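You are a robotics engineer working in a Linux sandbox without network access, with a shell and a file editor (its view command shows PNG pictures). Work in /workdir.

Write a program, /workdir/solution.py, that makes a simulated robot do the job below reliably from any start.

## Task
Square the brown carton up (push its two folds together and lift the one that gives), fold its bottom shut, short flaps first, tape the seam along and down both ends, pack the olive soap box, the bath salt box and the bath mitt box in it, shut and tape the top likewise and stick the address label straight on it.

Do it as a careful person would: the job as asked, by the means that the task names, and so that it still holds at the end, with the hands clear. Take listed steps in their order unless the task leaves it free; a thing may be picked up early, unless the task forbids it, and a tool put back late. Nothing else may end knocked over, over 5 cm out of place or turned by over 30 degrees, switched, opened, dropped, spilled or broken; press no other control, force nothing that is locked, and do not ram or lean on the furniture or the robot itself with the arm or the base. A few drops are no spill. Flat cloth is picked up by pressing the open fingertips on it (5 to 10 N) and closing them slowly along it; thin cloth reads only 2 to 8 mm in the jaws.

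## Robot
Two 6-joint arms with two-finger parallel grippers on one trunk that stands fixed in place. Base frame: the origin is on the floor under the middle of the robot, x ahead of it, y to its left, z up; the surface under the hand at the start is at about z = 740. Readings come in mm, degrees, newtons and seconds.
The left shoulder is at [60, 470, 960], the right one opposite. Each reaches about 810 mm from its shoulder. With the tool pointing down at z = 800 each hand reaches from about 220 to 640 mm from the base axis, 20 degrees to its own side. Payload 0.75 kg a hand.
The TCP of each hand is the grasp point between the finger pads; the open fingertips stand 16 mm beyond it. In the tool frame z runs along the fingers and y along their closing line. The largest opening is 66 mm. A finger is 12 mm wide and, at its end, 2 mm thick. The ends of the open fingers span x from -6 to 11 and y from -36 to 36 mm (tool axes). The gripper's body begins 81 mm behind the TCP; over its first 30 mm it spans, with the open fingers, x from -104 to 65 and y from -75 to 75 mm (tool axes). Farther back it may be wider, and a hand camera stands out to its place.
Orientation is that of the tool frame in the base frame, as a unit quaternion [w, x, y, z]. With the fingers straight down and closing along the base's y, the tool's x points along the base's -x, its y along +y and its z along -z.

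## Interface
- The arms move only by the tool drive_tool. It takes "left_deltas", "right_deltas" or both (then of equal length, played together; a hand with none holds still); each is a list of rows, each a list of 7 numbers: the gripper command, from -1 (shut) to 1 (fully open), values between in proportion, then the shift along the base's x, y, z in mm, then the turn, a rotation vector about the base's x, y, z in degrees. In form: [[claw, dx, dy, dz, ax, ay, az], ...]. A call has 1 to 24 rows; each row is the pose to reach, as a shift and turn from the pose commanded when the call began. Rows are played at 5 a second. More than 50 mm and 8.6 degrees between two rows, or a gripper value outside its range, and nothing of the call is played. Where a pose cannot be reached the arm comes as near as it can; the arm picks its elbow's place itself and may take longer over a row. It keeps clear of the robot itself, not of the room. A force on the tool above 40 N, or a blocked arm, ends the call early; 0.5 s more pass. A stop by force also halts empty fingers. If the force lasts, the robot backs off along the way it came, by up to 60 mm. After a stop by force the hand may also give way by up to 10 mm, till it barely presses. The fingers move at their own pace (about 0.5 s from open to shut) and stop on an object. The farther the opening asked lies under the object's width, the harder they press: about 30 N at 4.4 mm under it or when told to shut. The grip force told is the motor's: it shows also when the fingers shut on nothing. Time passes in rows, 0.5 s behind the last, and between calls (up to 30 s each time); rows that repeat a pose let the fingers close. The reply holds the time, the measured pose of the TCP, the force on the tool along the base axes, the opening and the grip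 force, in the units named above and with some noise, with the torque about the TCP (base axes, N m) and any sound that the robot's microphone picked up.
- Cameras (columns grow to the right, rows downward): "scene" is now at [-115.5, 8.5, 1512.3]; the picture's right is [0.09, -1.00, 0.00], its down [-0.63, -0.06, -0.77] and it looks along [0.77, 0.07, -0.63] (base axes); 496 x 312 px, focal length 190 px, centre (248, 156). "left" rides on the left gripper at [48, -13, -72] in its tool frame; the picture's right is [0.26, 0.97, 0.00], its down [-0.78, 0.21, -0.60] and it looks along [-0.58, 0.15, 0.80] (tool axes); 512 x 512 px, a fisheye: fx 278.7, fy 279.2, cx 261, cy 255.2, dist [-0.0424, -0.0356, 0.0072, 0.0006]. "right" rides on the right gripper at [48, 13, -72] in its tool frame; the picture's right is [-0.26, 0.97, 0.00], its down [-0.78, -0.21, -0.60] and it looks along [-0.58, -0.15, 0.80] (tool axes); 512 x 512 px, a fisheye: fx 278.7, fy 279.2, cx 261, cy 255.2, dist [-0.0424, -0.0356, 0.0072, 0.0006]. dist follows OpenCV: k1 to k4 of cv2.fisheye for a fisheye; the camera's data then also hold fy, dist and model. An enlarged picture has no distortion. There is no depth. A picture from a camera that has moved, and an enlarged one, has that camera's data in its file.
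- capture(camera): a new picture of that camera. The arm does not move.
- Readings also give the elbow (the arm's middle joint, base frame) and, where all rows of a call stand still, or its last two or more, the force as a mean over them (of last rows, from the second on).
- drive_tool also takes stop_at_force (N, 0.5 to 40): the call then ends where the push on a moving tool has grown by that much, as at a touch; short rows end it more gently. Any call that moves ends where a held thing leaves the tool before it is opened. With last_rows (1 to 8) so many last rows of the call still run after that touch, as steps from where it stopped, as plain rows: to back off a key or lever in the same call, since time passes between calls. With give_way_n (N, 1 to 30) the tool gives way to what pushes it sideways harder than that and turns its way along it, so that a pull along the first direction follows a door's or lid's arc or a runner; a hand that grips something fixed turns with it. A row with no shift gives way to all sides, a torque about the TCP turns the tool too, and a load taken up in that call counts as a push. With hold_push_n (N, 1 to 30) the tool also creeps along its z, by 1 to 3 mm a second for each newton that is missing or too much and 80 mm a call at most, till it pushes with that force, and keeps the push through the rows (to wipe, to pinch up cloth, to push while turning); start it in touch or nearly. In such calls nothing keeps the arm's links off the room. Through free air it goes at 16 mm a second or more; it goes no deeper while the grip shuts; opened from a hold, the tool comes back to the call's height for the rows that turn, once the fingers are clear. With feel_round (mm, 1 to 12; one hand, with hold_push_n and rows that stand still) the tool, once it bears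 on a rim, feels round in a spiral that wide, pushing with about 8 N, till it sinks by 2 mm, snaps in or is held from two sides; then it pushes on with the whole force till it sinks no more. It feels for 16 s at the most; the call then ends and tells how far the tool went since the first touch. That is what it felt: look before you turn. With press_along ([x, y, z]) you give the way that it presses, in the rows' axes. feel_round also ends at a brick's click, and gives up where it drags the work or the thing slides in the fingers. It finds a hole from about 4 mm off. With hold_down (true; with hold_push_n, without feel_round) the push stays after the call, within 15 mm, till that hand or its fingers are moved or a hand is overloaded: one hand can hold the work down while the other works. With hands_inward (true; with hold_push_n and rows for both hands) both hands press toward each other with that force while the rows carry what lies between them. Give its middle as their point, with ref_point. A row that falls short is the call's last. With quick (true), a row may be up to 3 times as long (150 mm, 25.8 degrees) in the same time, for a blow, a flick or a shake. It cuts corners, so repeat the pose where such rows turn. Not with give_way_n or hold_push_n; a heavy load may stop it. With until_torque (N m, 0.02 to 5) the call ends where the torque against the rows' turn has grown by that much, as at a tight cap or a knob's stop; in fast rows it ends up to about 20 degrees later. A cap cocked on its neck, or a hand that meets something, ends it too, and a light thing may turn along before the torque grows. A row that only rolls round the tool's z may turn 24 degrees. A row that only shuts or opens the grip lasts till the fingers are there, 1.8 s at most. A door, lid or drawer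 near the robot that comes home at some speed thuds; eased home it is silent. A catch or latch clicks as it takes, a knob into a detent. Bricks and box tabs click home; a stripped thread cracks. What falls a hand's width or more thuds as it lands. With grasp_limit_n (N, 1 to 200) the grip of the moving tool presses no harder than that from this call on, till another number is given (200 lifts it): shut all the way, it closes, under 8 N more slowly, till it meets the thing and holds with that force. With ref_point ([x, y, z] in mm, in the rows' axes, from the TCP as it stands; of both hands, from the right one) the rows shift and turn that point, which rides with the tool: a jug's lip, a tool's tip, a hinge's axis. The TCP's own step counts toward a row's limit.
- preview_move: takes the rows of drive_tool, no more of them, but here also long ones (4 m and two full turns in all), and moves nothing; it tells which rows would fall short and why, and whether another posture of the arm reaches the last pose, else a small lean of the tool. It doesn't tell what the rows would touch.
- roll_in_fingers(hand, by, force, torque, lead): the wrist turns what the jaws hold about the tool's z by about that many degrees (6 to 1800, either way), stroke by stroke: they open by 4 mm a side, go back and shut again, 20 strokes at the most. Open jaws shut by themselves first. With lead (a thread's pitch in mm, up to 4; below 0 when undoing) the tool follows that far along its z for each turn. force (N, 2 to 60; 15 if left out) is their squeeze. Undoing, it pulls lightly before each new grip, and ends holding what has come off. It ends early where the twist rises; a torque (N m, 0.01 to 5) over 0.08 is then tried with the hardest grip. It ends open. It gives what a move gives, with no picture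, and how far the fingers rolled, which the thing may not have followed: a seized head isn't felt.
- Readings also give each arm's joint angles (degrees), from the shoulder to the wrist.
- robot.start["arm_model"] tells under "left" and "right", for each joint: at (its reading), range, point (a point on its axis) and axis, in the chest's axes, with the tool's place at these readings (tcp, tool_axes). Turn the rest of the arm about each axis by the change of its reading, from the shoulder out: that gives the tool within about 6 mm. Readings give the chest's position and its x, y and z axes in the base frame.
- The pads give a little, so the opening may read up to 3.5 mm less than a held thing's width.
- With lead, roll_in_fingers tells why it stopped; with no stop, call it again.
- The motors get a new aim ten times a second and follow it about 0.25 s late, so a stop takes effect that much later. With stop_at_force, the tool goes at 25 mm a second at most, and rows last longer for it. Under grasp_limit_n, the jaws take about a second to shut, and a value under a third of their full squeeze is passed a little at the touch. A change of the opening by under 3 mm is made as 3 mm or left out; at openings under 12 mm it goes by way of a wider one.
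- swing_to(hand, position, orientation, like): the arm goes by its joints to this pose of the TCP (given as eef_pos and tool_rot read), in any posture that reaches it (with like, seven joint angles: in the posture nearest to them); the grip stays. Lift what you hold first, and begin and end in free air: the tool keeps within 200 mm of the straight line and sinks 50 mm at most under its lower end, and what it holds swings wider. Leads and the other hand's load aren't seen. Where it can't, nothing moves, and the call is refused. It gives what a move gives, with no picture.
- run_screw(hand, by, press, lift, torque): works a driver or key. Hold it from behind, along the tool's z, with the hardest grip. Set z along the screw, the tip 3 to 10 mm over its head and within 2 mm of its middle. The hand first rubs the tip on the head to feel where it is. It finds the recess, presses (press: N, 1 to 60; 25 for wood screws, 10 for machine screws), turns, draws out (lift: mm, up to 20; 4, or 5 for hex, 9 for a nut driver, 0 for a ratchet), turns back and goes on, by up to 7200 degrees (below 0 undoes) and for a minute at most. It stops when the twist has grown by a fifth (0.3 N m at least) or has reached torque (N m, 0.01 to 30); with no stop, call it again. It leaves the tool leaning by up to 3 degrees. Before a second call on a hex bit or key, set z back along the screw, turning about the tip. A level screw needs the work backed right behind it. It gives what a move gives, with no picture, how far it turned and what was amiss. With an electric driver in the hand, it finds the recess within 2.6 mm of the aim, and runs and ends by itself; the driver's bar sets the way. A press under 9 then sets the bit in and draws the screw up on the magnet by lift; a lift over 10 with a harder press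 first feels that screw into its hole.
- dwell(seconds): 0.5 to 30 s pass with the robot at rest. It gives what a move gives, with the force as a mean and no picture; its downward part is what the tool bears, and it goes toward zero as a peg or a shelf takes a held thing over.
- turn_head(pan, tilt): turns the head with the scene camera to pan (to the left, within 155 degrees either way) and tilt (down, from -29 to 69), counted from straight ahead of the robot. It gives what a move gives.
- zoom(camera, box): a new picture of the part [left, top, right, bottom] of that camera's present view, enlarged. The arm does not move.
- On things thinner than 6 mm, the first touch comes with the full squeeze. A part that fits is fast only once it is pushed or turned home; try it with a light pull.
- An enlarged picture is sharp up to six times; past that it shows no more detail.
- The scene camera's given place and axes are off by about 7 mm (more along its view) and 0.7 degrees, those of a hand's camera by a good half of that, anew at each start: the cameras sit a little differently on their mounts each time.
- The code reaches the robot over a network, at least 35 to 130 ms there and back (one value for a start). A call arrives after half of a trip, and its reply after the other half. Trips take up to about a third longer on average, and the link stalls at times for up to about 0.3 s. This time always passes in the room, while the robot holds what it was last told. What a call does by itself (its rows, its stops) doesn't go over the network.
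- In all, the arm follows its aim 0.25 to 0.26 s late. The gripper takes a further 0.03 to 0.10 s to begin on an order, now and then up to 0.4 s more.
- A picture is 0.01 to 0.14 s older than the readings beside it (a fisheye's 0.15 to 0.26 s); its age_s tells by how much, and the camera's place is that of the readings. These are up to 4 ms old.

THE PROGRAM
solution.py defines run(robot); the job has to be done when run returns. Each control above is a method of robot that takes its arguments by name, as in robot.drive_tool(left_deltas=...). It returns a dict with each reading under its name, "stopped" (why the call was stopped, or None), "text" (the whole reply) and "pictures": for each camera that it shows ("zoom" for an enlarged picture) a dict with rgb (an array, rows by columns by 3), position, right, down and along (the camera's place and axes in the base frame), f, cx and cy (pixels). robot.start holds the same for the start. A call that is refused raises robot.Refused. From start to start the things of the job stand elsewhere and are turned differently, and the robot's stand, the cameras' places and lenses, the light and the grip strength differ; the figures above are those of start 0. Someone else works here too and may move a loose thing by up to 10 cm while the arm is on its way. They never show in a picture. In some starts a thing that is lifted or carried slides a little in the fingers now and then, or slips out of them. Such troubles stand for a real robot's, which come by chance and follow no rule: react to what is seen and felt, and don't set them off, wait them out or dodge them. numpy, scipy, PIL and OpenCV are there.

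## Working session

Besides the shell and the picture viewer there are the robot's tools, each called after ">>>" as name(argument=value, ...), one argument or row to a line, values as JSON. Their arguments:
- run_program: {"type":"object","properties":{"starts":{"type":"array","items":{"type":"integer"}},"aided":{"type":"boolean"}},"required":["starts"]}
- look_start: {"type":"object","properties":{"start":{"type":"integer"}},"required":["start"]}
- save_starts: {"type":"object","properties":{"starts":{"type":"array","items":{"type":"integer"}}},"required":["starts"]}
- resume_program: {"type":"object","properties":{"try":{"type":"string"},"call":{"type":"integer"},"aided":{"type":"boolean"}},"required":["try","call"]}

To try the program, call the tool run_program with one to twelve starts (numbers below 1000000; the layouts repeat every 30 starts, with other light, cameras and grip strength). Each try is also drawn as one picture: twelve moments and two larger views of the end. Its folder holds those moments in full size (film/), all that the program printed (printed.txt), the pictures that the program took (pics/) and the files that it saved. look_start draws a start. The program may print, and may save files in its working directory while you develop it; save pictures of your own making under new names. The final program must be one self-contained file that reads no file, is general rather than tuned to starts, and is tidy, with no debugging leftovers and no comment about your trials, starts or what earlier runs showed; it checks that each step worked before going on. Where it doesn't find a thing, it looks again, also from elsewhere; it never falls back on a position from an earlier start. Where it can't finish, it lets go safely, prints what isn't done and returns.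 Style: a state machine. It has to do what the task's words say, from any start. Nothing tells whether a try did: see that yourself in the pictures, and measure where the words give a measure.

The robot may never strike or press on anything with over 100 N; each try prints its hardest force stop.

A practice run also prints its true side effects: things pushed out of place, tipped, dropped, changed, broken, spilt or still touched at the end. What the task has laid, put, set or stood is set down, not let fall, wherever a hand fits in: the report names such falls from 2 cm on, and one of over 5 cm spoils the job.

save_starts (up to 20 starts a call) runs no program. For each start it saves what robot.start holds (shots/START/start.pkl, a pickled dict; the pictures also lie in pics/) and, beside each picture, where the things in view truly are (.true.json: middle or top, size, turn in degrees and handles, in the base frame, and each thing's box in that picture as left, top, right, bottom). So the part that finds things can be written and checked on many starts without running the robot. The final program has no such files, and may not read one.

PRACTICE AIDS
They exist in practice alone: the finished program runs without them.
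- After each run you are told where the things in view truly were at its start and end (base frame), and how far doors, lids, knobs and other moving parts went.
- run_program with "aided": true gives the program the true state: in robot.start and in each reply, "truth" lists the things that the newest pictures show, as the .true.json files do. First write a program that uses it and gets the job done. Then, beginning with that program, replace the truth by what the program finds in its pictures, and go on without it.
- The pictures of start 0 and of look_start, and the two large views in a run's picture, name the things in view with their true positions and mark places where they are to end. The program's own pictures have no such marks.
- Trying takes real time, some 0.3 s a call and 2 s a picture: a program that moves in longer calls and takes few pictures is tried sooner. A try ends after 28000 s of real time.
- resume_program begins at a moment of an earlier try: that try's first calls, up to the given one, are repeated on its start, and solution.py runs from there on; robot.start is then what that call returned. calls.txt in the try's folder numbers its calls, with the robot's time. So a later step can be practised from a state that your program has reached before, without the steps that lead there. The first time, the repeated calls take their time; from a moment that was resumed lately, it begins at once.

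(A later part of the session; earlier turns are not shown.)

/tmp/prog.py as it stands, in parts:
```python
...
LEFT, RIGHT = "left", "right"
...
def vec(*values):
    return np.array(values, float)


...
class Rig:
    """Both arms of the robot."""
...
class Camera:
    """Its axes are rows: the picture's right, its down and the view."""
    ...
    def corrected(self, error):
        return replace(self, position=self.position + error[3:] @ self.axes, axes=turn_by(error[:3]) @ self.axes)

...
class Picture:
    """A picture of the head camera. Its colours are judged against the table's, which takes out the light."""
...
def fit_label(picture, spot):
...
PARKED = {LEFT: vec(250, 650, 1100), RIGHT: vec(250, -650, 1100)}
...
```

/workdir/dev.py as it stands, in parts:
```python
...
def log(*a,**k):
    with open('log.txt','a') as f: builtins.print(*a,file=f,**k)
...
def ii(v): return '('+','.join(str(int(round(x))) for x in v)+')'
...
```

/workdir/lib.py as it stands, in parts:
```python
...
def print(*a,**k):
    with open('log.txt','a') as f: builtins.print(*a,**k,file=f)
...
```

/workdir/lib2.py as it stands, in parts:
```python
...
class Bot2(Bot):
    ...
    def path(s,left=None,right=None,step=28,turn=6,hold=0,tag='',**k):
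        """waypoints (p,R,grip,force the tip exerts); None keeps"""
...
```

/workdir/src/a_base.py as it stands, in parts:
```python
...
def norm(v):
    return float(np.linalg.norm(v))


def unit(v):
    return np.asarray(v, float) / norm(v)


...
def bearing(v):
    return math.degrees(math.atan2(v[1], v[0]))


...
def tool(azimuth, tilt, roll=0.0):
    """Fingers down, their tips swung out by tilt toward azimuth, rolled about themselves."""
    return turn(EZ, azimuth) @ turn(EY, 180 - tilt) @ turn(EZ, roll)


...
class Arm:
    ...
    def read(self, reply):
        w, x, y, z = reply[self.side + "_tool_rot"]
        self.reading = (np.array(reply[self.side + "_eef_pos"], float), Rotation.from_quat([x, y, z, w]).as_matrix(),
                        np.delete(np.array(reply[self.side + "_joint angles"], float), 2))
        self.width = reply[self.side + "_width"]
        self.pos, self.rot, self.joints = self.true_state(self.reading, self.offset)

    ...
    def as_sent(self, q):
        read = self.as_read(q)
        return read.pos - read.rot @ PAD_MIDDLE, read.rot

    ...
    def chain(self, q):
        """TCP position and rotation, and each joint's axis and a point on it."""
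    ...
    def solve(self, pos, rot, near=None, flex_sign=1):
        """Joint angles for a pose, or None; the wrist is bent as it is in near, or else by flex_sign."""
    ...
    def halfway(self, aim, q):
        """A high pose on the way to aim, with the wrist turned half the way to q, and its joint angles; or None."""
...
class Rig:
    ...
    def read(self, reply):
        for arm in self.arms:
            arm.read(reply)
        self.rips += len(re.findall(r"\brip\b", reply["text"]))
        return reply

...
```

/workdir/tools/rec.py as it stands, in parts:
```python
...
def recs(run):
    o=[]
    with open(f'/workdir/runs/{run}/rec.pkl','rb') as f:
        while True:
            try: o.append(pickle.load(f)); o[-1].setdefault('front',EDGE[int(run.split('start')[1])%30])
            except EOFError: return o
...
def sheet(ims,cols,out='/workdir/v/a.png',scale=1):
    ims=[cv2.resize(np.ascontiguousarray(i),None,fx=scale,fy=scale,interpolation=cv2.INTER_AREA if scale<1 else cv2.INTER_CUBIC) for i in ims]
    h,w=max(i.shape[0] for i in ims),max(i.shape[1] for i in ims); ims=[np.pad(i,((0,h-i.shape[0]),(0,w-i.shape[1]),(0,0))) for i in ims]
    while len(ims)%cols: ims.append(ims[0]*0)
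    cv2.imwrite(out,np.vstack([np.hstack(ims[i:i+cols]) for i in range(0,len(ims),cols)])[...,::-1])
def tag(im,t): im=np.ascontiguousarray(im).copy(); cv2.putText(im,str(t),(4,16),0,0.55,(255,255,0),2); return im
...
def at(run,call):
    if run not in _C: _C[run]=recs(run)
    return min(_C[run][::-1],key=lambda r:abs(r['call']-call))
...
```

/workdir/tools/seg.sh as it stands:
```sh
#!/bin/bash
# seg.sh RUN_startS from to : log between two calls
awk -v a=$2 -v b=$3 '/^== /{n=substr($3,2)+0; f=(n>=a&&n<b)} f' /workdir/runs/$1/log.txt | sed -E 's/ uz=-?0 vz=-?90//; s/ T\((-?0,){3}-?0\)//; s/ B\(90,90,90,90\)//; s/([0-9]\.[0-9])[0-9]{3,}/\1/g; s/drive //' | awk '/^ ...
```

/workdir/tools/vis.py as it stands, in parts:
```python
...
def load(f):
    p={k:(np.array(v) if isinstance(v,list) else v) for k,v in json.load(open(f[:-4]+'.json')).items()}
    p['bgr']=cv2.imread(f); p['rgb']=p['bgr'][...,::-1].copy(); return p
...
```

>>> run_program(
  starts=[59,2,40,54,1,38,27,21],
  aided=true,
)

```text
start 59: the program ran to its end; ended at 730 s after 397 calls; force stops 0; side effects: parcel gun is still touched; picture: runs/081_start59/film.png
truly, at the start (base frame, mm): brown carton middle [415.0, 122.0, 742.0], turned -91.0 degrees; olive soap box middle [494.0, 328.0, 776.0], turned 69.0 degrees; brown carton inside top [373.0, 123.0, 813.0], turned -91.0 degrees; bath salt box middle [435.0, 394.0, 781.0], turned 69.0 degrees; bath mitt box middle [350.0, 389.0, 779.0], turned 69.0 degrees; address label middle [449.0, -388.0, 815.0], turned -80.0 degrees; brown carton back bottom flap middle [328.0, -16.0, 751.0], turned to 0.0 degrees (shut 90.0, open 0.0); brown carton back wall middle [412.0, -18.0, 751.0], turned to 178.0 degrees (shut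 90.0, open 0.0); brown carton front bottom flap middle [332.0, 124.0, 742.0], turned to 0.0 degrees (shut 90.0, open 0.0); brown carton left bottom flap middle [336.0, 154.0, 748.0], turned to 0.0 degrees (shut 90.0, open 0.0); brown carton back top flap middle [496.0, -20.0, 751.0], turned to 0.0 degrees (shut 90.0, open 0.0); brown carton left wall middle [416.0, 152.0, 748.0], turned to 2.0 degrees (shut 90.0, open 0.0); brown carton front top flap middle [499.0, 120.0, 742.0], turned to 0.0 degrees (shut 90.0, open 0.0); brown carton left top flap middle [496.0, 150.0, 748.0], turned to 0.0 degrees (shut 90.0, open 0.0); red tape gun middle [427.0, -205.0, 769.0], turned 12.0 degrees; gift board middle [428.0, 375.0, 744.0], turned 69.0 degrees
truly, at the end (base frame, mm): brown carton middle [414.0, -93.0, 859.0], turned -15.0 degrees; olive soap box middle [494.0, 328.0, 776.0], turned 69.0 degrees; brown carton inside top [433.0, -24.0, 901.0], turned -15.0 degrees; bath salt box middle [435.0, 394.0, 781.0], turned 69.0 degrees; bath mitt box middle [350.0, 389.0, 779.0], turned 69.0 degrees; address label middle [449.0, -388.0, 815.0], turned -80.0 degrees; red tape gun middle [613.0, -120.0, 1082.0], turned -35.0 degrees; brown carton left bottom flap middle [371.0, -8.0, 903.0], turned to 90.0 degrees (shut 90.0, open 0.0); brown carton front bottom flap middle [423.0, -59.0, 907.0], turned to 90.3 degrees (shut 90.0, open 0.0); brown carton back bottom flap middle [447.0, 10.0, 907.0], turned to 90.3 degrees (shut 90.0, open 0.0); brown carton left wall middle [337.0, 3.0, 859.0], turned to 88.1 degrees (shut 90.0, open 0.0); brown carton right bottom flap middle [499.0, -41.0, 903.0], turned to 90.0 degrees (shut 90.0, open 0.0); brown carton back wall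 middle [456.0, 44.0, 859.0], turned to 91.9 degrees (shut 90.0, open 0.0); brown carton right wall middle [533.0, -51.0, 859.0], turned to 88.1 degrees (shut 90.0, open 0.0); brown carton left top flap middle [337.0, 3.0, 779.0], turned to -0.0 degrees (shut 90.0, open 0.0); brown carton front top flap middle [414.0, -93.0, 775.0], turned to -0.2 degrees (shut 90.0, open 0.0)
truly, parts that move: brown carton back bottom flap turns from 90 (shut) to 0 (open) degrees: 0 at the start, -107.6 to 90.4 on the way, 90.3 at the end; brown carton back wall turns from 90 (shut) to 0 (open) degrees: 178 at the start, 45 to 178 on the way, 91.9 at the end; brown carton front bottom flap turns from 90 (shut) to 0 (open) degrees: 0 at the start, -1.4 to 90.7 on the way, 90.3 at the end; brown carton left bottom flap turns from 90 (shut) to 0 (open) degrees: 0 at the start, 0 to 121.1 on the way, 90 at the end; brown carton back top flap turns from 90 (shut) to 0 (open) degrees: 0 at the start, -1.9 to 1.7 on the way, 1.1 at the end; brown carton left wall turns from 90 (shut) to 0 (open) degrees: 2 at the start, 2 to 135 on the way, 88.1 at the end; brown carton front top flap turns from 90 (shut) to 0 (open) degrees: 0 at the start, -1.1 to 5.5 on the way, -0.2 at the end; brown carton left top flap turns from 90 (shut) to 0 (open) degrees: 0 at the start, 0 to 0 on the way, -0 at the end

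start 2: the program ran to its end; ended at 928 s after 576 calls; force stops 0; side effects: none; picture: runs/081_start2/film.png
truly, at the start (base frame, mm): olive soap box middle [475.0, 310.0, 776.0], turned 98.0 degrees; brown carton inside top [437.0, 89.0, 813.0], turned -108.0 degrees; bath salt box middle [393.0, 339.0, 781.0], turned 98.0 degrees; bath mitt box middle [320.0, 294.0, 779.0], turned 98.0 degrees; address label middle [467.0, -453.0, 815.0], turned -77.0 degrees; brown carton back bottom flap middle [355.0, -32.0, 751.0], turned to 0.0 degrees (shut 90.0, open 0.0); brown carton back wall middle [435.0, -57.0, 751.0], turned to 178.0 degrees (shut 90.0, open 0.0); gift board middle [395.0, 320.0, 744.0], turned 98.0 degrees; brown carton front bottom flap middle [398.0, 102.0, 742.0], turned to 0.0 degrees (shut 90.0, open 0.0); brown carton back top flap middle [515.0, -82.0, 751.0], turned to 0.0 degrees (shut 90.0, open 0.0); brown carton left bottom flap middle [411.0, 129.0, 748.0], turned to 0.0 degrees (shut 90.0, open 0.0); brown carton left wall middle [487.0, 105.0, 748.0], turned to 2.0 degrees (shut 90.0, open 0.0); brown carton front top flap middle [557.0, 51.0, 742.0], turned to 0.0 degrees (shut 90.0, open 0.0); brown carton left top flap middle [563.0, 81.0, 748.0], turned to 0.0 degrees (shut 90.0, open 0.0); red tape gun middle [479.0, -286.0, 769.0], turned -3.0 degrees; carton leaflet middle [779.0, -36.0, 873.0], turned -96.0 degrees
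truly, at the end (base frame, mm): brown carton middle [321.0, -44.0, 790.0], turned 151.0 degrees; olive soap box middle [350.0, 11.0, 771.0], turned 62.0 degrees; brown carton inside top [356.0, 19.0, 748.0], turned 151.0 degrees; bath salt box middle [397.0, -22.0, 780.0], turned 62.0 degrees; bath mitt box middle [303.0, 36.0, 778.0], turned 62.0 degrees; address label middle [356.0, -18.0, 840.0], turned -119.0 degrees
truly, parts that move: brown carton back bottom flap turns from 90 (shut) to 0 (open) degrees: 0 at the start, -83.6 to 90.3 on the way, 90 at the end; brown carton back wall turns from 90 (shut) to 0 (open) degrees: 178 at the start, 45 to 178 on the way, 90.9 at the end; brown carton front bottom flap turns from 90 (shut) to 0 (open) degrees: 0 at the start, -1.2 to 90.8 on the way, 90 at the end; brown carton back top flap turns from 90 (shut) to 0 (open) degrees: 0 at the start, -1.4 to 90.4 on the way, 90.3 at the end; brown carton left bottom flap turns from 90 (shut) to 0 (open) degrees: 0 at the start, 0 to 121.3 on the way, 89.7 at the end; brown carton left wall turns from 90 (shut) to 0 (open) degrees: 2 at the start, 2 to 135 on the way, 89.1 at the end; brown carton front top flap turns from 90 (shut) to 0 (open) degrees: 0 at the start, -1 to 90.8 on the way, 90.3 at the end; brown carton left top flap turns from 90 (shut) to 0 (open) degrees: 0 at the start, -1.8 to 106.4 on the way, 89.9 at the end

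start 40: the program ran to its end; ended at 996 s after 608 calls; force stops 0; side effects: none; picture: runs/081_start40/film.png
truly, at the start (base frame, mm): brown carton middle [433.0, 193.0, 742.0], turned -76.0 degrees; olive soap box middle [400.0, 567.0, 776.0], turned -103.0 degrees; brown carton inside top [392.0, 183.0, 813.0], turned -76.0 degrees; bath salt box middle [467.0, 511.0, 781.0], turned -103.0 degrees; bath mitt box middle [551.0, 527.0, 779.0], turned -103.0 degrees; address label middle [432.0, -325.0, 815.0], turned -81.0 degrees; brown carton back bottom flap middle [385.0, 37.0, 751.0], turned to 0.0 degrees (shut 90.0, open 0.0); brown carton front bottom flap middle [352.0, 173.0, 742.0], turned to 0.0 degrees (shut 90.0, open 0.0); brown carton left bottom flap middle [348.0, 203.0, 748.0], turned to 0.0 degrees (shut 90.0, open 0.0); brown carton back wall middle [467.0, 57.0, 751.0], turned to 178.0 degrees (shut 90.0, open 0.0); gift board middle [471.0, 530.0, 744.0], turned -103.0 degrees; brown carton left wall middle [426.0, 222.0, 748.0], turned to 2.0 degrees (shut 90.0, open 0.0); red tape gun middle [425.0, -163.0, 769.0], turned -2.0 degrees; brown carton back top flap middle [548.0, 77.0, 751.0], turned to 0.0 degrees (shut 90.0, open 0.0); brown carton left top flap middle [504.0, 241.0, 748.0], turned to 0.0 degrees (shut 90.0, open 0.0); label feeder middle [470.0, -319.0, 777.0], turned -81.0 degrees
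truly, at the end (base frame, mm): brown carton middle [324.0, -37.0, 790.0], turned 152.0 degrees; olive soap box middle [349.0, 16.0, 771.0], turned 63.0 degrees; brown carton inside top [358.0, 27.0, 748.0], turned 152.0 degrees; bath salt box middle [402.0, -14.0, 780.0], turned 63.0 degrees; bath mitt box middle [304.0, 40.0, 778.0], turned 63.0 degrees; address label middle [359.0, -14.0, 840.0], turned -121.0 degrees; gift board middle [471.0, 530.0, 744.0], turned -103.0 degrees
truly, parts that move: brown carton back bottom flap turns from 90 (shut) to 0 (open) degrees: 0 at the start, -76.4 to 90.3 on the way, 90 at the end; brown carton front bottom flap turns from 90 (shut) to 0 (open) degrees: 0 at the start, -1.3 to 90.8 on the way, 90 at the end; brown carton left bottom flap turns from 90 (shut) to 0 (open) degrees: 0 at the start, 0 to 132.2 on the way, 89.7 at the end; brown carton back wall turns from 90 (shut) to 0 (open) degrees: 178 at the start, 45 to 178 on the way, 91.4 at the end; brown carton left wall turns from 90 (shut) to 0 (open) degrees: 2 at the start, 2 to 135 on the way, 88.6 at the end; brown carton back top flap turns from 90 (shut) to 0 (open) degrees: 0 at the start, -0.9 to 90.3 on the way, 90.3 at the end; brown carton left top flap turns from 90 (shut) to 0 (open) degrees: 0 at the start, 0 to 107.1 on the way, 90 at the end; brown carton front top flap turns from 90 (shut) to 0 (open) degrees: 0 at the start, -2 to 90.7 on the way, 90.3 at the end

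start 54: the program ran to its end; ended at 1345 s after 791 calls; force stops 3, the hardest at 40 N; side effects: none; picture: runs/081_start54/film.png
truly, at the start (base frame, mm): olive soap box middle [650.0, 460.0, 776.0], turned 102.0 degrees; brown carton inside top [473.0, 196.0, 813.0], turned -135.0 degrees; bath salt box middle [565.0, 483.0, 781.0], turned 102.0 degrees; bath mitt box middle [496.0, 433.0, 779.0], turned 102.0 degrees; address label middle [517.0, -326.0, 815.0], turned -109.0 degrees; brown carton back wall middle [405.0, 67.0, 751.0], turned to 178.0 degrees (shut 90.0, open 0.0); brown carton back top flap middle [464.0, 8.0, 751.0], turned to 0.0 degrees (shut 90.0, open 0.0); brown carton back bottom flap middle [345.0, 126.0, 751.0], turned to 0.0 degrees (shut 90.0, open 0.0); red tape gun middle [494.0, -141.0, 769.0], turned 7.0 degrees; gift board middle [569.0, 463.0, 744.0], turned 102.0 degrees; brown carton front top flap middle [563.0, 107.0, 742.0], turned to 0.0 degrees (shut 90.0, open 0.0); brown carton front bottom flap middle [444.0, 225.0, 742.0], turned to 0.0 degrees (shut 90.0, open 0.0); brown carton left bottom flap middle [467.0, 244.0, 748.0], turned to 0.0 degrees (shut 90.0, open 0.0); brown carton left wall middle [524.0, 188.0, 748.0], turned to 2.0 degrees (shut 90.0, open 0.0); brown carton left top flap middle [581.0, 131.0, 748.0], turned to 0.0 degrees (shut 90.0, open 0.0); label feeder middle [553.0, -338.0, 777.0], turned -109.0 degrees
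truly, at the end (base frame, mm): brown carton middle [355.0, -18.0, 790.0], turned 151.0 degrees; olive soap box middle [385.0, 53.0, 771.0], turned 64.0 degrees; brown carton inside top [390.0, 45.0, 748.0], turned 151.0 degrees; bath salt box middle [436.0, 2.0, 780.0], turned 60.0 degrees; bath mitt box middle [343.0, 63.0, 778.0], turned 60.0 degrees; address label middle [517.0, -326.0, 815.0], turned -109.0 degrees; label feeder middle [553.0, -338.0, 777.0], turned -109.0 degrees; red tape gun middle [490.0, -138.0, 769.0], turned 9.0 degrees; brown carton left wall middle [478.0, -4.0, 790.0], turned to 89.5 degrees (shut 90.0, open 0.0); brown carton left top flap middle [447.0, 13.0, 834.0], turned to 90.0 degrees (shut 90.0, open 0.0); brown carton front top flap middle [372.0, 13.0, 838.0], turned to 90.2 degrees (shut 90.0, open 0.0); brown carton left bottom flap middle [447.0, 13.0, 745.0], turned to 89.7 degrees (shut 90.0, open 0.0); brown carton front bottom flap middle [372.0, 13.0, 742.0], turned to 90.0 degrees (shut 90.0, open 0.0); brown carton back top flap middle [406.0, 77.0, 838.0], turned to 90.3 degrees (shut 90.0, open 0.0); brown carton back bottom flap middle [406.0, 77.0, 742.0], turned to 90.0 degrees (shut 90.0, open 0.0); brown carton right top flap middle [332.0, 78.0, 834.0], turned to 90.0 degrees (shut 90.0, open 0.0)
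truly, parts that move: brown carton back wall turns from 90 (shut) to 0 (open) degrees: 178 at the start, 45 to 178 on the way, 90.5 at the end; brown carton back top flap turns from 90 (shut) to 0 (open) degrees: 0 at the start, -1.4 to 90.4 on the way, 90.3 at the end; brown carton back bottom flap turns from 90 (shut) to 0 (open) degrees: 0 at the start, -73.5 to 90.3 on the way, 90 at the end; brown carton front top flap turns from 90 (shut) to 0 (open) degrees: 0 at the start, -3 to 90.7 on the way, 90.2 at the end; brown carton front bottom flap turns from 90 (shut) to 0 (open) degrees: 0 at the start, -2.9 to 90.8 on the way, 90 at the end; brown carton left bottom flap turns from 90 (shut) to 0 (open) degrees: 0 at the start, 0 to 131.8 on the way, 89.7 at the end; brown carton left wall turns from 90 (shut) to 0 (open) degrees: 2 at the start, 2 to 135 on the way, 89.5 at the end; brown carton left top flap turns from 90 (shut) to 0 (open) degrees: 0 at the start, -0.3 to 105.7 on the way, 90 at the end

start 1: the program ran to its end; ended at 953 s after 574 calls; force stops 0; side effects: parcel label is still touched; picture: runs/081_start1/film.png
truly, at the start (base frame, mm): brown carton middle [513.0, 124.0, 742.0], turned -95.0 degrees; olive soap box middle [603.0, 348.0, 776.0], turned 19.0 degrees; brown carton inside top [472.0, 128.0, 813.0], turned -95.0 degrees; bath salt box middle [616.0, 435.0, 781.0], turned 19.0 degrees; bath mitt box middle [558.0, 497.0, 779.0], turned 19.0 degrees; address label middle [478.0, -431.0, 815.0], turned -99.0 degrees; brown carton back bottom flap middle [417.0, -7.0, 751.0], turned to 0.0 degrees (shut 90.0, open 0.0); brown carton front bottom flap middle [430.0, 132.0, 742.0], turned to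 0.0 degrees (shut 90.0, open 0.0); brown carton back wall middle [500.0, -15.0, 751.0], turned to 178.0 degrees (shut 90.0, open 0.0); brown carton left bottom flap middle [437.0, 161.0, 748.0], turned to 0.0 degrees (shut 90.0, open 0.0); brown carton left wall middle [516.0, 154.0, 748.0], turned to 2.0 degrees (shut 90.0, open 0.0); brown carton back top flap middle [584.0, -23.0, 751.0], turned to 0.0 degrees (shut 90.0, open 0.0); red tape gun middle [531.0, -242.0, 769.0], turned -1.0 degrees; brown carton front top flap middle [597.0, 116.0, 742.0], turned to 0.0 degrees (shut 90.0, open 0.0)
truly, at the end (base frame, mm): brown carton middle [353.0, -58.0, 790.0], turned 151.0 degrees; bath salt box middle [441.0, -32.0, 780.0], turned -120.0 degrees; address label middle [477.0, -432.0, 972.0], turned -100.0 degrees; label feeder middle [515.0, -437.0, 777.0], turned -99.0 degrees; red tape gun middle [535.0, -243.0, 769.0], turned -2.0 degrees; brown carton front top flap middle [371.0, -27.0, 838.0], turned to 90.3 degrees (shut 90.0, open 0.0); brown carton left wall middle [475.0, -44.0, 790.0], turned to 87.6 degrees (shut 90.0, open 0.0)
truly, parts that move: brown carton back bottom flap turns from 90 (shut) to 0 (open) degrees: 0 at the start, -83.5 to 90.3 on the way, 90 at the end; brown carton front bottom flap turns from 90 (shut) to 0 (open) degrees: 0 at the start, -1.3 to 90.8 on the way, 90 at the end; brown carton back wall turns from 90 (shut) to 0 (open) degrees: 178 at the start, 45 to 178 on the way, 92.4 at the end; brown carton left bottom flap turns from 90 (shut) to 0 (open) degrees: 0 at the start, 0 to 120.9 on the way, 89.7 at the end; brown carton left wall turns from 90 (shut) to 0 (open) degrees: 2 at the start, 2 to 135 on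 the way, 87.6 at the end; brown carton back top flap turns from 90 (shut) to 0 (open) degrees: 0 at the start, -1.8 to 90.3 on the way, 90.3 at the end; brown carton front top flap turns from 90 (shut) to 0 (open) degrees: 0 at the start, -0.9 to 90.6 on the way, 90.3 at the end; brown carton left top flap turns from 90 (shut) to 0 (open) degrees: 0 at the start, 0 to 106.9 on the way, 90 at the end

start 38: the program ran to its end; ended at 958 s after 580 calls; force stops 0; side effects: none; picture: runs/081_start38/film.png
truly, at the start (base frame, mm): olive soap box middle [567.0, 254.0, 776.0], turned 110.0 degrees; brown carton inside top [475.0, -2.0, 813.0], turned -108.0 degrees; bath salt box middle [480.0, 266.0, 781.0], turned 110.0 degrees; bath mitt box middle [419.0, 206.0, 779.0], turned 110.0 degrees; address label middle [525.0, -557.0, 815.0], turned -70.0 degrees; brown carton back bottom flap middle [392.0, -122.0, 751.0], turned to 0.0 degrees (shut 90.0, open 0.0); brown carton back wall middle [472.0, -148.0, 751.0], turned to 178.0 degrees (shut 90.0, open 0.0); gift board middle [487.0, 247.0, 744.0], turned 110.0 degrees; brown carton front bottom flap middle [435.0, 11.0, 742.0], turned to 0.0 degrees (shut 90.0, open 0.0); brown carton left bottom flap middle [448.0, 38.0, 748.0], turned to 0.0 degrees (shut 90.0, open 0.0); brown carton back top flap middle [551.0, -174.0, 751.0], turned to 0.0 degrees (shut 90.0, open 0.0); brown carton left wall middle [524.0, 14.0, 748.0], turned to 2.0 degrees (shut 90.0, open 0.0); brown carton front top flap middle [594.0, -41.0, 742.0], turned to 0.0 degrees (shut 90.0, open 0.0); brown carton left top flap middle [600.0, -11.0, 748.0], turned to 0.0 degrees (shut 90.0, open 0.0);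 red tape gun middle [489.0, -354.0, 769.0], turned -11.0 degrees
truly, at the end (base frame, mm): brown carton middle [349.0, -66.0, 790.0], turned 150.0 degrees; olive soap box middle [378.0, -19.0, 771.0], turned 61.0 degrees; brown carton inside top [385.0, -4.0, 748.0], turned 150.0 degrees; bath salt box middle [434.0, -53.0, 780.0], turned 61.0 degrees; bath mitt box middle [336.0, 14.0, 778.0], turned 61.0 degrees; address label middle [362.0, -27.0, 840.0], turned -120.0 degrees
truly, parts that move: brown carton back bottom flap turns from 90 (shut) to 0 (open) degrees: 0 at the start, -77.6 to 90.3 on the way, 90 at the end; brown carton back wall turns from 90 (shut) to 0 (open) degrees: 178 at the start, 45 to 178 on the way, 90.6 at the end; brown carton front bottom flap turns from 90 (shut) to 0 (open) degrees: 0 at the start, -1.5 to 90.5 on the way, 90 at the end; brown carton left bottom flap turns from 90 (shut) to 0 (open) degrees: 0 at the start, 0 to 122.1 on the way, 89.7 at the end; brown carton back top flap turns from 90 (shut) to 0 (open) degrees: 0 at the start, -1.5 to 90.3 on the way, 90.3 at the end; brown carton left wall turns from 90 (shut) to 0 (open) degrees: 2 at the start, 2 to 135 on the way, 89.4 at the end; brown carton front top flap turns from 90 (shut) to 0 (open) degrees: 0 at the start, -0.7 to 90.8 on the way, 90.3 at the end; brown carton left top flap turns from 90 (shut) to 0 (open) degrees: 0 at the start, 0 to 108.5 on the way, 89.9 at the end

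start 27: the program ran to its end; ended at 534 s after 329 calls; force stops 0; side effects: none; picture: runs/081_start27/film.png
truly, at the start (base frame, mm): brown carton middle [497.0, 167.0, 742.0], turned -85.0 degrees; olive soap box middle [502.0, 553.0, 776.0], turned 170.0 degrees; brown carton inside top [455.0, 164.0, 813.0], turned -85.0 degrees; bath salt box middle [450.0, 483.0, 781.0], turned 170.0 degrees; bath mitt box middle [471.0, 401.0, 779.0], turned 170.0 degrees; address label middle [506.0, -309.0, 815.0], turned -102.0 degrees; brown carton back bottom flap middle [425.0, 21.0, 751.0], turned to 0.0 degrees (shut 90.0, open 0.0); brown carton front bottom flap middle [414.0, 160.0, 742.0], turned to 0.0 degrees (shut 90.0, open 0.0); brown carton left bottom flap middle [415.0, 191.0, 748.0], turned to 0.0 degrees (shut 90.0, open 0.0); brown carton back wall middle [509.0, 28.0, 751.0], turned to 178.0 degrees (shut 90.0, open 0.0); gift board middle [469.0, 480.0, 744.0], turned 170.0 degrees; brown carton left wall middle [495.0, 197.0, 748.0], turned to 2.0 degrees (shut 90.0, open 0.0); red tape gun middle [512.0, -141.0, 769.0], turned 10.0 degrees; brown carton back top flap middle [592.0, 35.0, 751.0], turned to 0.0 degrees (shut 90.0, open 0.0); brown carton front top flap middle [581.0, 174.0, 742.0], turned to 0.0 degrees (shut 90.0, open 0.0); brown carton left top flap middle [574.0, 204.0, 748.0], turned to 0.0 degrees (shut 90.0, open 0.0)
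truly, at the end (base frame, mm): brown carton middle [352.0, -18.0, 859.0], turned -26.0 degrees; olive soap box middle [502.0, 553.0, 776.0], turned 170.0 degrees; brown carton inside top [383.0, 47.0, 901.0], turned -26.0 degrees; bath salt box middle [450.0, 483.0, 781.0], turned 170.0 degrees; bath mitt box middle [471.0, 401.0, 779.0], turned 170.0 degrees; address label middle [506.0, -309.0, 815.0], turned -102.0 degrees; gift board middle [469.0, 480.0, 744.0], turned 170.0 degrees
truly, parts that move: brown carton back bottom flap turns from 90 (shut) to 0 (open) degrees: 0 at the start, -69.9 to 0.5 on the way, -37.9 at the end; brown carton front bottom flap turns from 90 (shut) to 0 (open) degrees: 0 at the start, -4.8 to 3.4 on the way, -0.9 at the end; brown carton left bottom flap turns from 90 (shut) to 0 (open) degrees: 0 at the start, 0 to 129.7 on the way, 67.3 at the end; brown carton back wall turns from 90 (shut) to 0 (open) degrees: 178 at the start, 45 to 178 on the way, 90.8 at the end; brown carton left wall turns from 90 (shut) to 0 (open) degrees: 2 at the start, 2 to 135 on the way, 89.2 at the end; brown carton back top flap turns from 90 (shut) to 0 (open) degrees: 0 at the start, -0.2 to 11.7 on the way, 1.1 at the end; brown carton front top flap turns from 90 (shut) to 0 (open) degrees: 0 at the start, -12.5 to 1.1 on the way, -0.5 at the end; brown carton left top flap turns from 90 (shut) to 0 (open) degrees: 0 at the start, 0 to 0 on the way, -0 at the end

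start 21: the program ran to its end; ended at 1051 s after 626 calls; force stops 0; side effects: parcel label is still touched; picture: runs/081_start21/film.png
truly, at the start (base frame, mm): olive soap box middle [364.0, 586.0, 776.0], turned -113.0 degrees; brown carton inside top [396.0, 256.0, 813.0], turned -128.0 degrees; bath salt box middle [421.0, 519.0, 781.0], turned -113.0 degrees; bath mitt box middle [506.0, 521.0, 779.0], turned -113.0 degrees; address label middle [383.0, -322.0, 815.0], turned -90.0 degrees; brown carton back wall middle [344.0, 120.0, 751.0], turned to 178.0 degrees (shut 90.0, open 0.0); brown carton back top flap middle [410.0, 69.0, 751.0], turned to 0.0 degrees (shut 90.0, open 0.0); brown carton right bottom flap middle [262.0, 145.0, 744.0], turned to -0.0 degrees (shut 90.0, open 0.0); brown carton back bottom flap middle [277.0, 171.0, 751.0], turned to 0.0 degrees (shut 90.0, open 0.0); red tape gun middle [447.0, -149.0, 769.0], turned -4.0 degrees; brown carton left bottom flap middle [384.0, 303.0, 748.0], turned to 0.0 degrees (shut 90.0, open 0.0); brown carton front bottom flap middle [363.0, 282.0, 742.0], turned to 0.0 degrees (shut 90.0, open 0.0); gift board middle [428.0, 537.0, 744.0], turned -113.0 degrees; brown carton left wall middle [447.0, 255.0, 748.0], turned to 2.0 degrees (shut 90.0, open 0.0); brown carton left top flap middle [511.0, 206.0, 748.0], turned to 0.0 degrees (shut 90.0, open 0.0); label feeder middle [421.0, -321.0, 777.0], turned -90.0 degrees
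truly, at the end (base frame, mm): brown carton middle [339.0, -28.0, 790.0], turned 153.0 degrees; olive soap box middle [361.0, 21.0, 771.0], turned 59.0 degrees; brown carton inside top [372.0, 36.0, 748.0], turned 153.0 degrees; bath salt box middle [420.0, -10.0, 780.0], turned 62.0 degrees; bath mitt box middle [319.0, 57.0, 778.0], turned 63.0 degrees; address label middle [291.0, -410.0, 1612.0], turned -99.0 degrees; gift board middle [428.0, 537.0, 744.0], turned -113.0 degrees
truly, parts that move: brown carton back wall turns from 90 (shut) to 0 (open) degrees: 178 at the start, 45 to 178 on the way, 91.3 at the end; brown carton back top flap turns from 90 (shut) to 0 (open) degrees: 0 at the start, -1.5 to 90.3 on the way, 90.3 at the end; brown carton right bottom flap turns from 90 (shut) to 0 (open) degrees: -0 at the start, -0.1 to 108.3 on the way, 89.7 at the end; brown carton back bottom flap turns from 90 (shut) to 0 (open) degrees: 0 at the start, -92.5 to 90.3 on the way, 90 at the end; brown carton left bottom flap turns from 90 (shut) to 0 (open) degrees: 0 at the start, 0 to 124.4 on the way, 89.7 at the end; brown carton front bottom flap turns from 90 (shut) to 0 (open) degrees: 0 at the start, -1.3 to 90.8 on the way, 90 at the end; brown carton left wall turns from 90 (shut) to 0 (open) degrees: 2 at the start, 2 to 135 on the way, 88.7 at the end; brown carton left top flap turns from 90 (shut) to 0 (open) degrees: 0 at the start, -2.1 to 107.9 on the way, 90 at the end
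```

```bash
cd /workdir
for s in 59 54 1 27 21; do echo "-- $s"; grep -nE "^!!|== (recover|give_up|None)" runs/081_start$s/log.txt | cut -c1-260 | tail -14; done; for s in 2 40 38; do echo "-- $s"; grep -E "^!!|askew" runs/081_start$s/log.txt | cut -c1-200; done
```

```text
-- 59
128:!! tape last end: the tape does not stick
129:== recover @364
142:!! hold flaps: the carton is not where it was
143:== recover @397
144:!! recover: the right arm cannot reach [ 600. -102. 1166.]
145:== recover @397
146:!! recover: the right arm cannot reach [ 600. -102. 1166.]
147:== recover @397
148:!! recover: the right arm cannot reach [ 600. -102. 1166.]
149:== recover @397
150:!! recover: the right arm cannot reach [ 600. -102. 1166.]
151:== recover @397
-- 54
54:!! fold short flaps: a short flap has not come down
55:== recover @230
82:!! fold near flap: the long flap has not come down
83:== recover @279
263:!! take gun: the tape gun has turned in the jaws
264:== recover @661
306:!! take label: the label is not to be seen
307:== recover @753
310:!! take label: the label is not to be seen
311:== recover @772
314:!! take label: the label is not to be seen
315:== recover @791
-- 1
219:!! take label: the label has not come with the fingers
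220:== recover @554
221:!! recover: a move was stopped (it found no way there; nothing moved)
222:== recover @555
223:!! recover: a move was stopped (it found no way there; nothing moved)
224:== recover @556
225:!! recover: a move was stopped (it found no way there; nothing moved)
226:== recover @557
227:!! recover: a move was stopped (it found no way there; nothing moved)
228:== recover @558
229:!! recover: a move was stopped (it found no way there; nothing moved)
230:== recover @559
-- 27
50:!! fold short flaps: a short flap has not come down
51:== recover @214
77:!! fold near flap: the long flap is caught on a short one
78:== recover @262
104:!! fold near flap: the long flap is caught on a short one
105:== recover @309
113:== give_up @328
114:!! Not done: fold the bottom shut, tape the bottom, pack the olive soap box, pack the bath salt box, pack the bath mitt box, fold the top shut, tape the top, stick the label on
115:== None @329
-- 21
140:!! set box in: the bath salt box has not come to stand in the carton
141:== recover @399
235:!! take label: the label has not come with the fingers
236:== recover @599
237:!! recover: a move was stopped (it found no way there; nothing moved)
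238:== recover @604
239:!! recover: a move was stopped (it found no way there; nothing moved)
240:== recover @608
241:!! recover: a move was stopped (it found no way there; nothing moved)
242:== recover @612
243:!! recover: a move was stopped (it found no way there; nothing moved)
244:== recover @614
-- 2
  askew 0.0
-- 40
!! fold short flaps: a short flap has not come down
  askew -3.133750951635676
-- 38
!! lay label: a move was stopped (something is in the way)
  askew 0.37441682675961374
```

```bash
cd /workdir && for a in "1 520 560" "21 570 615" "54 725 772" "38 520 600" "2 525 600" "40 560 620"; do set -- $a; echo "--- $1"; W=190 tools/seg.sh 081_start$1 $2 $3 | grep -E "label|!!|swing|askew|white" | head -22; done
```

```text
--- 1
take_label@541:  ss label[543] (484,-430) -99 err(6,1) 0
  ss label[547] (484,-430) -98 err(6,1) 2
  label[550] (480,-432,823) yaw -99.0 tilt 0 [815.0, 831.0] tip (456,-425,822) w 0.0 place (364,-19,840) -119
  label[553] (469,-431,946) yaw -100.0 tilt 39 [918.0, 974.0] tip (452,-426,965) w 0.0 place (364,-19,840) -119
  white 106
!! take label: the label has not come with the fingers
recover@554:!! recover: a move was stopped (it found no way there; nothing moved)
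recover@555:!! recover: a move was stopped (it found no way there; nothing moved)
recover@556:!! recover: a move was stopped (it found no way there; nothing moved)
recover@557:!! recover: a move was stopped (it found no way there; nothing moved)
recover@558:!! recover: a move was stopped (it found no way there; nothing moved)
--- 21
take_label@585:  ss label[587] (376,-326) -90 err(-7,-4) -0
  ss label[592] (377,-327) -90 err(-6,-5) 0
  label[595] (387,-322,821) yaw -95.0 tilt 0 [815.0, 826.0] tip (345,-324,819) w 3.7 place (362,-6,840) -117
  label[598] (375,-326,932) yaw -93.0 tilt 48 [897.0, 967.0] tip (343,-328,959) w 0.0 place (362,-6,840) -117
  white 78
!! take label: the label has not come with the fingers
recover@599:!! recover: a move was stopped (it found no way there; nothing moved)
recover@604:!! recover: a move was stopped (it found no way there; nothing moved)
recover@608:!! recover: a move was stopped (it found no way there; nothing moved)
recover@612:!! recover: a move was stopped (it found no way there; nothing moved)
--- 54
take_label@739:  ss label[741] (516,-329) -110 err(-1,-3) -0
!! take label: the label is not to be seen
recover@753:take_label@756:  ss label[760] (516,-329) -108 err(-1,-3) 1
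!! take label: the label is not to be seen
--- 38
take_label@524:  ss label[526] (532,-555) -70 err(7,2) -0
  ss label[532] (533,-555) -70 err(8,2) -0
  label[536] (527,-557,823) yaw -70.0 tilt 0 [815.0, 831.0] tip (505,-566,823) w 0.1 place (364,-30,840) -119
  label[539] (519,-558,943) yaw -70.0 tilt 39 [915.0, 971.0] tip (503,-565,963) w 0.0 place (364,-30,840) -119
  white 790
lay_label@540:  look[541] mid(388,-3,790) u-30 th=90 T(90,90,90,90)  err(74,126,0) yaw0 tilt90
!! lay label: a move was stopped (something is in the way)
recover@544:lay_label@547:  look[548] mid(388,-2,790) u-30 th=90 T(90,90,90,90)  err(74,127,0) yaw0 tilt90
  label[555] (364,-28,848) yaw -120.0 tilt 1 [839.0, 856.0] tip (338,-14,848) w 0.2 place (363,-30,840) -120
press_label@555:  label[559] (364,-28,848) yaw -120.0 tilt 0 [839.0, 856.0] tip (338,-14,848) w 0.2 place (363,-30,840) -120
  label[562] (362,-27,841) yaw -120.0 tilt 0 [839.0, 843.0] tip (315,-1,849) w 10.2 place (363,-30,840) -120
smooth_label@567:  ss label[569] (366,-25) -120 err(4,2) 0
  label[577] (362,-27,840) yaw -120.0 tilt 0 [839.0, 841.0] tip (252,-650,1084) w 30.2 place (363,-30,840) -120
check_label@577:  ss label[579] (366,-25) -120 err(4,2) 0
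  askew 0.3
--- 2
take_label@526:  ss label[528] (477,-449) -77 err(10,4) 0
  ss label[532] (477,-449) -76 err(10,4) 0
  label[535] (468,-453,823) yaw -77.0 tilt 0 [815.0, 830.0] tip (449,-457,823) w 0.0 place (360,-19,840) -118
  label[538] (458,-454,946) yaw -77.0 tilt 38 [918.0, 973.0] tip (445,-456,965) w 0.0 place (360,-19,840) -118
  white 723
lay_label@539:  look[540] mid(360,22,790) u-28 th=90 T(90,90,90,90)  err(72,130,0) yaw1 tilt90
  label[551] (358,-20,848) yaw -119.0 tilt 2 [840.0, 856.0] tip (334,-3,850) w 0.4 place (361,-19,840) -118
press_label@551:  label[555] (358,-19,848) yaw -119.0 tilt 0 [839.0, 856.0] tip (334,-3,850) w 0.4 place (361,-19,840) -118
  label[558] (356,-18,841) yaw -119.0 tilt 0 [839.0, 843.0] tip (310,9,851) w 10.4 place (361,-19,840) -118
smooth_label@563:  ss label[565] (363,-15) -118 err(7,3) 0
  label[573] (356,-18,840) yaw -119.0 tilt 0 [839.0, 840.0] tip (251,-649,1085) w 30.3 place (360,-18,840) -118
check_label@573:  ss label[575] (363,-15) -118 err(7,3) 0
  askew 0.0
--- 40
lay_label@570:  look[571] mid(360,29,790) u-28 th=88 T(90,90,90,90)  ERR(4,3,0) yaw-180 th-0 
  label[582] (361,-16,848) yaw -121.0 tilt 1 [839.0, 857.0] tip (334,2,850) w 0.3 place (361,-12,840) -118
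press_label@582:  label[586] (361,-15,848) yaw -121.0 tilt 0 [839.0, 857.0] tip (334,2,850) w 0.3 place (361,-12,840) -118
  label[589] (359,-14,842) yaw -121.0 tilt 0 [839.0, 844.0] tip (310,13,851) w 10.4 place (361,-12,840) -118
smooth_label@594:  ss label[596] (364,-11) -121 err(5,3) 0
  label[604] (359,-14,840) yaw -121.0 tilt 0 [839.0, 840.0] tip (250,-650,1084) w 30.2 place (361,-11,840) -118
check_label@604:  ss label[606] (363,-11) -121 err(4,3) 0
  askew -3.1
```

```bash
cd /workdir && python3 - <<'EOF'
import sys; sys.path.insert(0,'tools')
from rec import *
for s in (1,21,54): print(s,[(r['call'],r['kind']) for r in recs(f'081_start{s}')[-7:]])
EOF
ls runs/081_start54/pics | tail -22 | tr '\n' ' '
```

```text
1 [(525, 'held gun'), (540, 'carton'), (541, 'tape'), (543, 'address label'), (547, 'address label'), (550, 'held label'), (553, 'held label')]
21 [(569, 'held gun'), (584, 'carton'), (585, 'tape'), (587, 'address label'), (592, 'address label'), (595, 'held label'), (598, 'held label')]
54 [(714, 'glimpse'), (721, 'held gun'), (738, 'carton'), (739, 'tape'), (741, 'address label'), (760, 'address label'), (779, 'address label')]
838_scene.json 838_scene.png 839_zoom.json 839_zoom.png 840_zoom.json 840_zoom.png 843_zoom.json 843_zoom.png 844_zoom.json 844_zoom.png 846_scene.json 846_scene.png 847_zoom.json 847_zoom.png 848_zoom.json 848_zoom.png 850_scene.json 850_scene.png 851_zoom.json 851_zoom.png 852_zoom.json 852_zoom.png 
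```

```bash
cd /workdir && python3 - <<'EOF'
import sys; sys.path.insert(0,'tools')
from rec import *
import os
def last(s,k):
    f=sorted(glob.glob(f'runs/081_start{s}/pics/*_zoom.png'),key=lambda f:int(os.path.basename(f).split('_')[0])); return cv2.imread(f[k])[...,::-1]
ims=[tag(at(f'081_start{s}',c)['rgb'],f'{s}@{c}') for s,c in ((1,553),(21,598),(2,538),(38,539))]+[tag(last(54,-5),'54'),tag(last(54,-1),'54 last')]
sheet(ims,3,scale=0.9)
EOF
```

```text
(no output)
```

View /workdir/v/a.png

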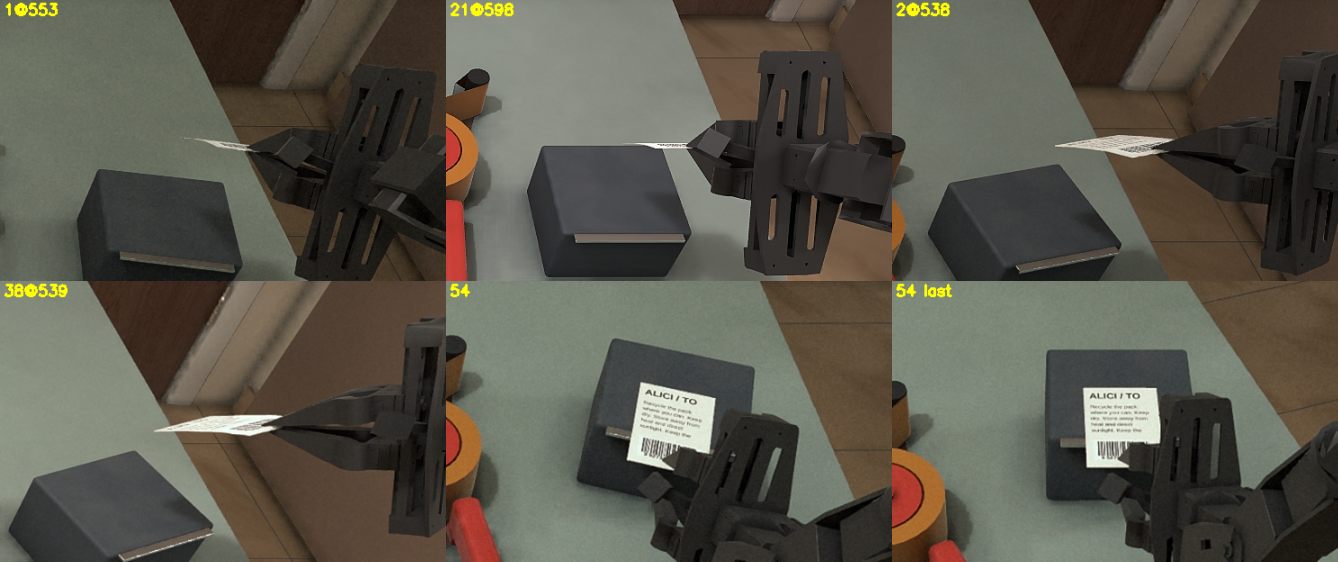

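```bash
cd /workdir && cat > /tmp/s1.py <<'EOF'
import sys; sys.path.insert(0,'/workdir/tools')
from rec import *
def st(run,c): return pickle.load(open(f'/workdir/runs/{run}/state{c}.pkl','rb'))
for run,c in (('081_start1',554),('081_start21',599),('081_start21',604),('081_start2',539),('081_start38',540),('081_start40',570),('081_start38',544)):
    j=st(run,c); a=j.right; q=a.solve(PARKED[RIGHT],tool(0,0)); h=a.halfway(Aim(PARKED[RIGHT],tool(0,0)),q)
    print(run,c,ii(a.pos),ii(a.joints-a.offset),ii(a.planned-a.offset),'->',ii(q),h and (ii(h[0].pos),ii(h[1])),j.label_grasp,j.label_sign)
for k in (-5,-1):
    import os,json
    f=sorted(glob.glob('/workdir/runs/081_start54/pics/*_zoom.png'),key=lambda f:int(os.path.basename(f).split('_')[0]))[k]; r=at('081_start54',779)
    d=json.load(open(f[:-3]+'json')); p=Picture(Camera.of(d).corrected(r['error']),cv2.imread(f)[...,::-1],r['col'],r['front'])
    l,s=fit_label(p,r['found'].middle); print(ii(l.middle-r['found'].middle),bearing(l.along)-bearing(r['found'].along),s)
EOF
python3 /tmp/s1.py; grep -n "" runs/081_start38/calls.txt | sed -n '541,548p' | cut -c1-200;  grep -n "" runs/081_start21/calls.txt | sed -n '599,608p' | cut -c1-200
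```

```text
081_start1 554 (438,-428,973) (0,-15,144,-52,-10,150) (0,-15,144,-52,-10,150) -> (-43,-18,101,0,97,-43) ('(374,-539,1130)', '(6,-23,107,-32,74,68)') (33, 18, 90) 1
081_start21 599 (331,-331,970) (39,-30,149,130,-28,-13) (39,-31,149,131,-28,-15) -> (-43,-18,101,0,97,-43) ('(321,-490,1145)', '(-48,-38,128,65,81,-40)') (33, 10, 90) 1
081_start21 604 (364,-394,1334) (18,-45,120,119,-12,-46) (18,-45,120,119,-12,-46) -> (-43,-18,101,0,97,-43) ('(337,-522,1364)', '(-53,-28,86,73,87,-42)') (33, 10, 90) 1
081_start2 539 (433,-464,974) (-23,-8,137,83,49,-11) (-23,-8,137,83,49,-10) -> (-43,-18,101,0,97,-43) ('(372,-557,1130)', '(-38,-13,99,39,90,-21)') (33, 18, 90) 1
081_start38 540 (492,-574,972) (-36,13,110,68,65,-10) (-35,13,110,68,65,-10) -> (-43,-18,101,0,97,-43) ('(401,-612,1130)', '(-40,1,82,34,97,-17)') (33, 18, 90) 1
081_start40 570 (395,-335,971) (13,-19,147,116,18,-23) (13,-19,147,115,18,-22) -> (-43,-18,101,0,97,-43) ('(353,-493,1130)', '(-38,-25,117,54,83,-34)') (33, 18, 90) 1
081_start38 544 (321,-13,923) (80,37,81,-63,77,-144) (80,37,81,-63,77,-144) -> (-43,-18,101,0,97,-43) ('(315,-331,1130)', '(46,-3,86,-27,114,-79)') (33, 18, 90) 1
(0,0,0) 1.5 0.6784175574074542
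(2,0,0) 0.375 0.6553029430375765
541:541 900.8 s zoom
542:542 901.9 s drive_tool
543:543 904.1 s swing_to
544:544 906.4 s swing_to
545:545 907.2 s drive_tool
546:546 909.4 s drive_tool
547:547 912.7 s swing_to
548:548 912.8 s zoom
599:599 1027.5 s zoom
600:600 1028.3 s drive_tool
601:601 1030.2 s drive_tool
602:602 1031.7 s drive_tool
603:603 1033.0 s drive_tool
604:604 1034.7 s swing_to
605:605 1035.7 s drive_tool
606:606 1037.3 s drive_tool
607:607 1038.8 s drive_tool
608:608 1040.2 s drive_tool
```

```bash
cd /workdir && cat > /tmp/s2.py <<'EOF'
import sys; sys.path.insert(0,'/workdir/tools')
from rec import *
def st(run,c): return pickle.load(open(f'/workdir/runs/{run}/state{c}.pkl','rb'))
def path(a,q0,q1):
    P=np.array([a.chain(q0+t*(q1-q0))[0] for t in np.linspace(0,1,41)]); d=unit(P[-1]-P[0]); s=np.clip((P-P[0])@d,0,norm(P[-1]-P[0]))
    return round(np.linalg.norm(P-P[0]-s[:,None]*d,axis=1).max()),round(min(P[0,2],P[-1,2])-P[:,2].min()),round(P[:,2].min())
for run,c in (('081_start1',554),('081_start21',599),('081_start21',604),('081_start21',608),('081_start21',612),('081_start2',539),('081_start40',570)):
    j=st(run,c); a=j.right; q=a.solve(PARKED[RIGHT],tool(0,0)); h=a.halfway(Aim(PARKED[RIGHT],tool(0,0)),q)
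    print(run,c,ii(a.pos),ii(a.joints),'direct',path(a,a.joints,q),'half',h and (path(a,a.joints,h[1]),path(a,h[1],q)))
EOF
python3 /tmp/s2.py; grep -h "no way" runs/0[78]*/log.txt | grep -v "^!!" | head -3; ls runs/081_start21 | head -3; cat runs/081_start21/printed.txt | head
```

```text
081_start1 554 (438,-428,973) (1,-15,144,-53,-12,148) direct (114, 0, 973) half ((55, 0, 973), (15, 1, 1099))
081_start21 599 (331,-331,970) (40,-30,149,127,-26,-12) direct (174, 0, 970) half ((103, 0, 970), (26, 7, 1093))
081_start21 604 (364,-394,1334) (19,-45,119,116,-9,-45) direct (103, 0, 1100) half ((82, 0, 1334), (40, 0, 1100))
081_start21 608 (300,-409,1417) (27,-50,105,139,-27,-73) direct (145, 0, 1100) half ((109, 0, 1417), (58, 0, 1100))
081_start21 612 (237,-416,1557) (124,-34,62,61,-88,-83) direct (257, 0, 1100) half ((230, 0, 1558), (267, 0, 1100))
081_start2 539 (433,-464,974) (-22,-8,137,82,46,-15) direct (18, 0, 974) half ((32, 0, 974), (12, 1, 1099))
081_start40 570 (395,-335,971) (14,-19,148,115,16,-23) direct (86, 0, 972) half ((72, 0, 972), (21, 8, 1092))
calls.txt
film
film.png
```

```bash
cd /workdir && cat > solution.py <<'EOF'
import sys; sys.path.insert(0,'/workdir')
from dev import *
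def run(robot):
    rig=Rig(robot); a=rig.right; pk=a.solve(PARKED[RIGHT],tool(0,0))
    def sw(q,tag):
        pos,rot=a.as_sent(q); x,y,z,w=Rotation.from_matrix(rot).as_quat().tolist()
        try:
            r=rig.read(robot.swing_to(hand='right',position=pos.tolist(),orientation=[w,x,y,z],like=np.insert(q,2,0).tolist())); log(tag,'ok',ii(a.joints),r['stopped']); return True
        except robot.Refused as e: log(tag,'REFUSED',ii(a.joints),'->',ii(q),str(e)[:90]); return False
    def reach(q,tag):
        if sw(q,tag): return
        q0=a.joints
        for n in (2,4,8):
            q0=a.joints
            if all(sw(q0+(q-q0)*k/n,f'  {k}/{n}') for k in range(1,n+1)): return
    for grip in (1,-1):
        robot.drive_tool(right_deltas=[[grip,0,0,0,0,0,0]]*4)
        reach(pk,'park')
        for q in ((0,-15,144,-52,-10,150),(39,-30,149,130,-28,-13),(18,-45,120,119,-12,-46)):
            reach(vec(*q),'there'); reach(pk,'back')
EOF
```

```text
(no output)
```

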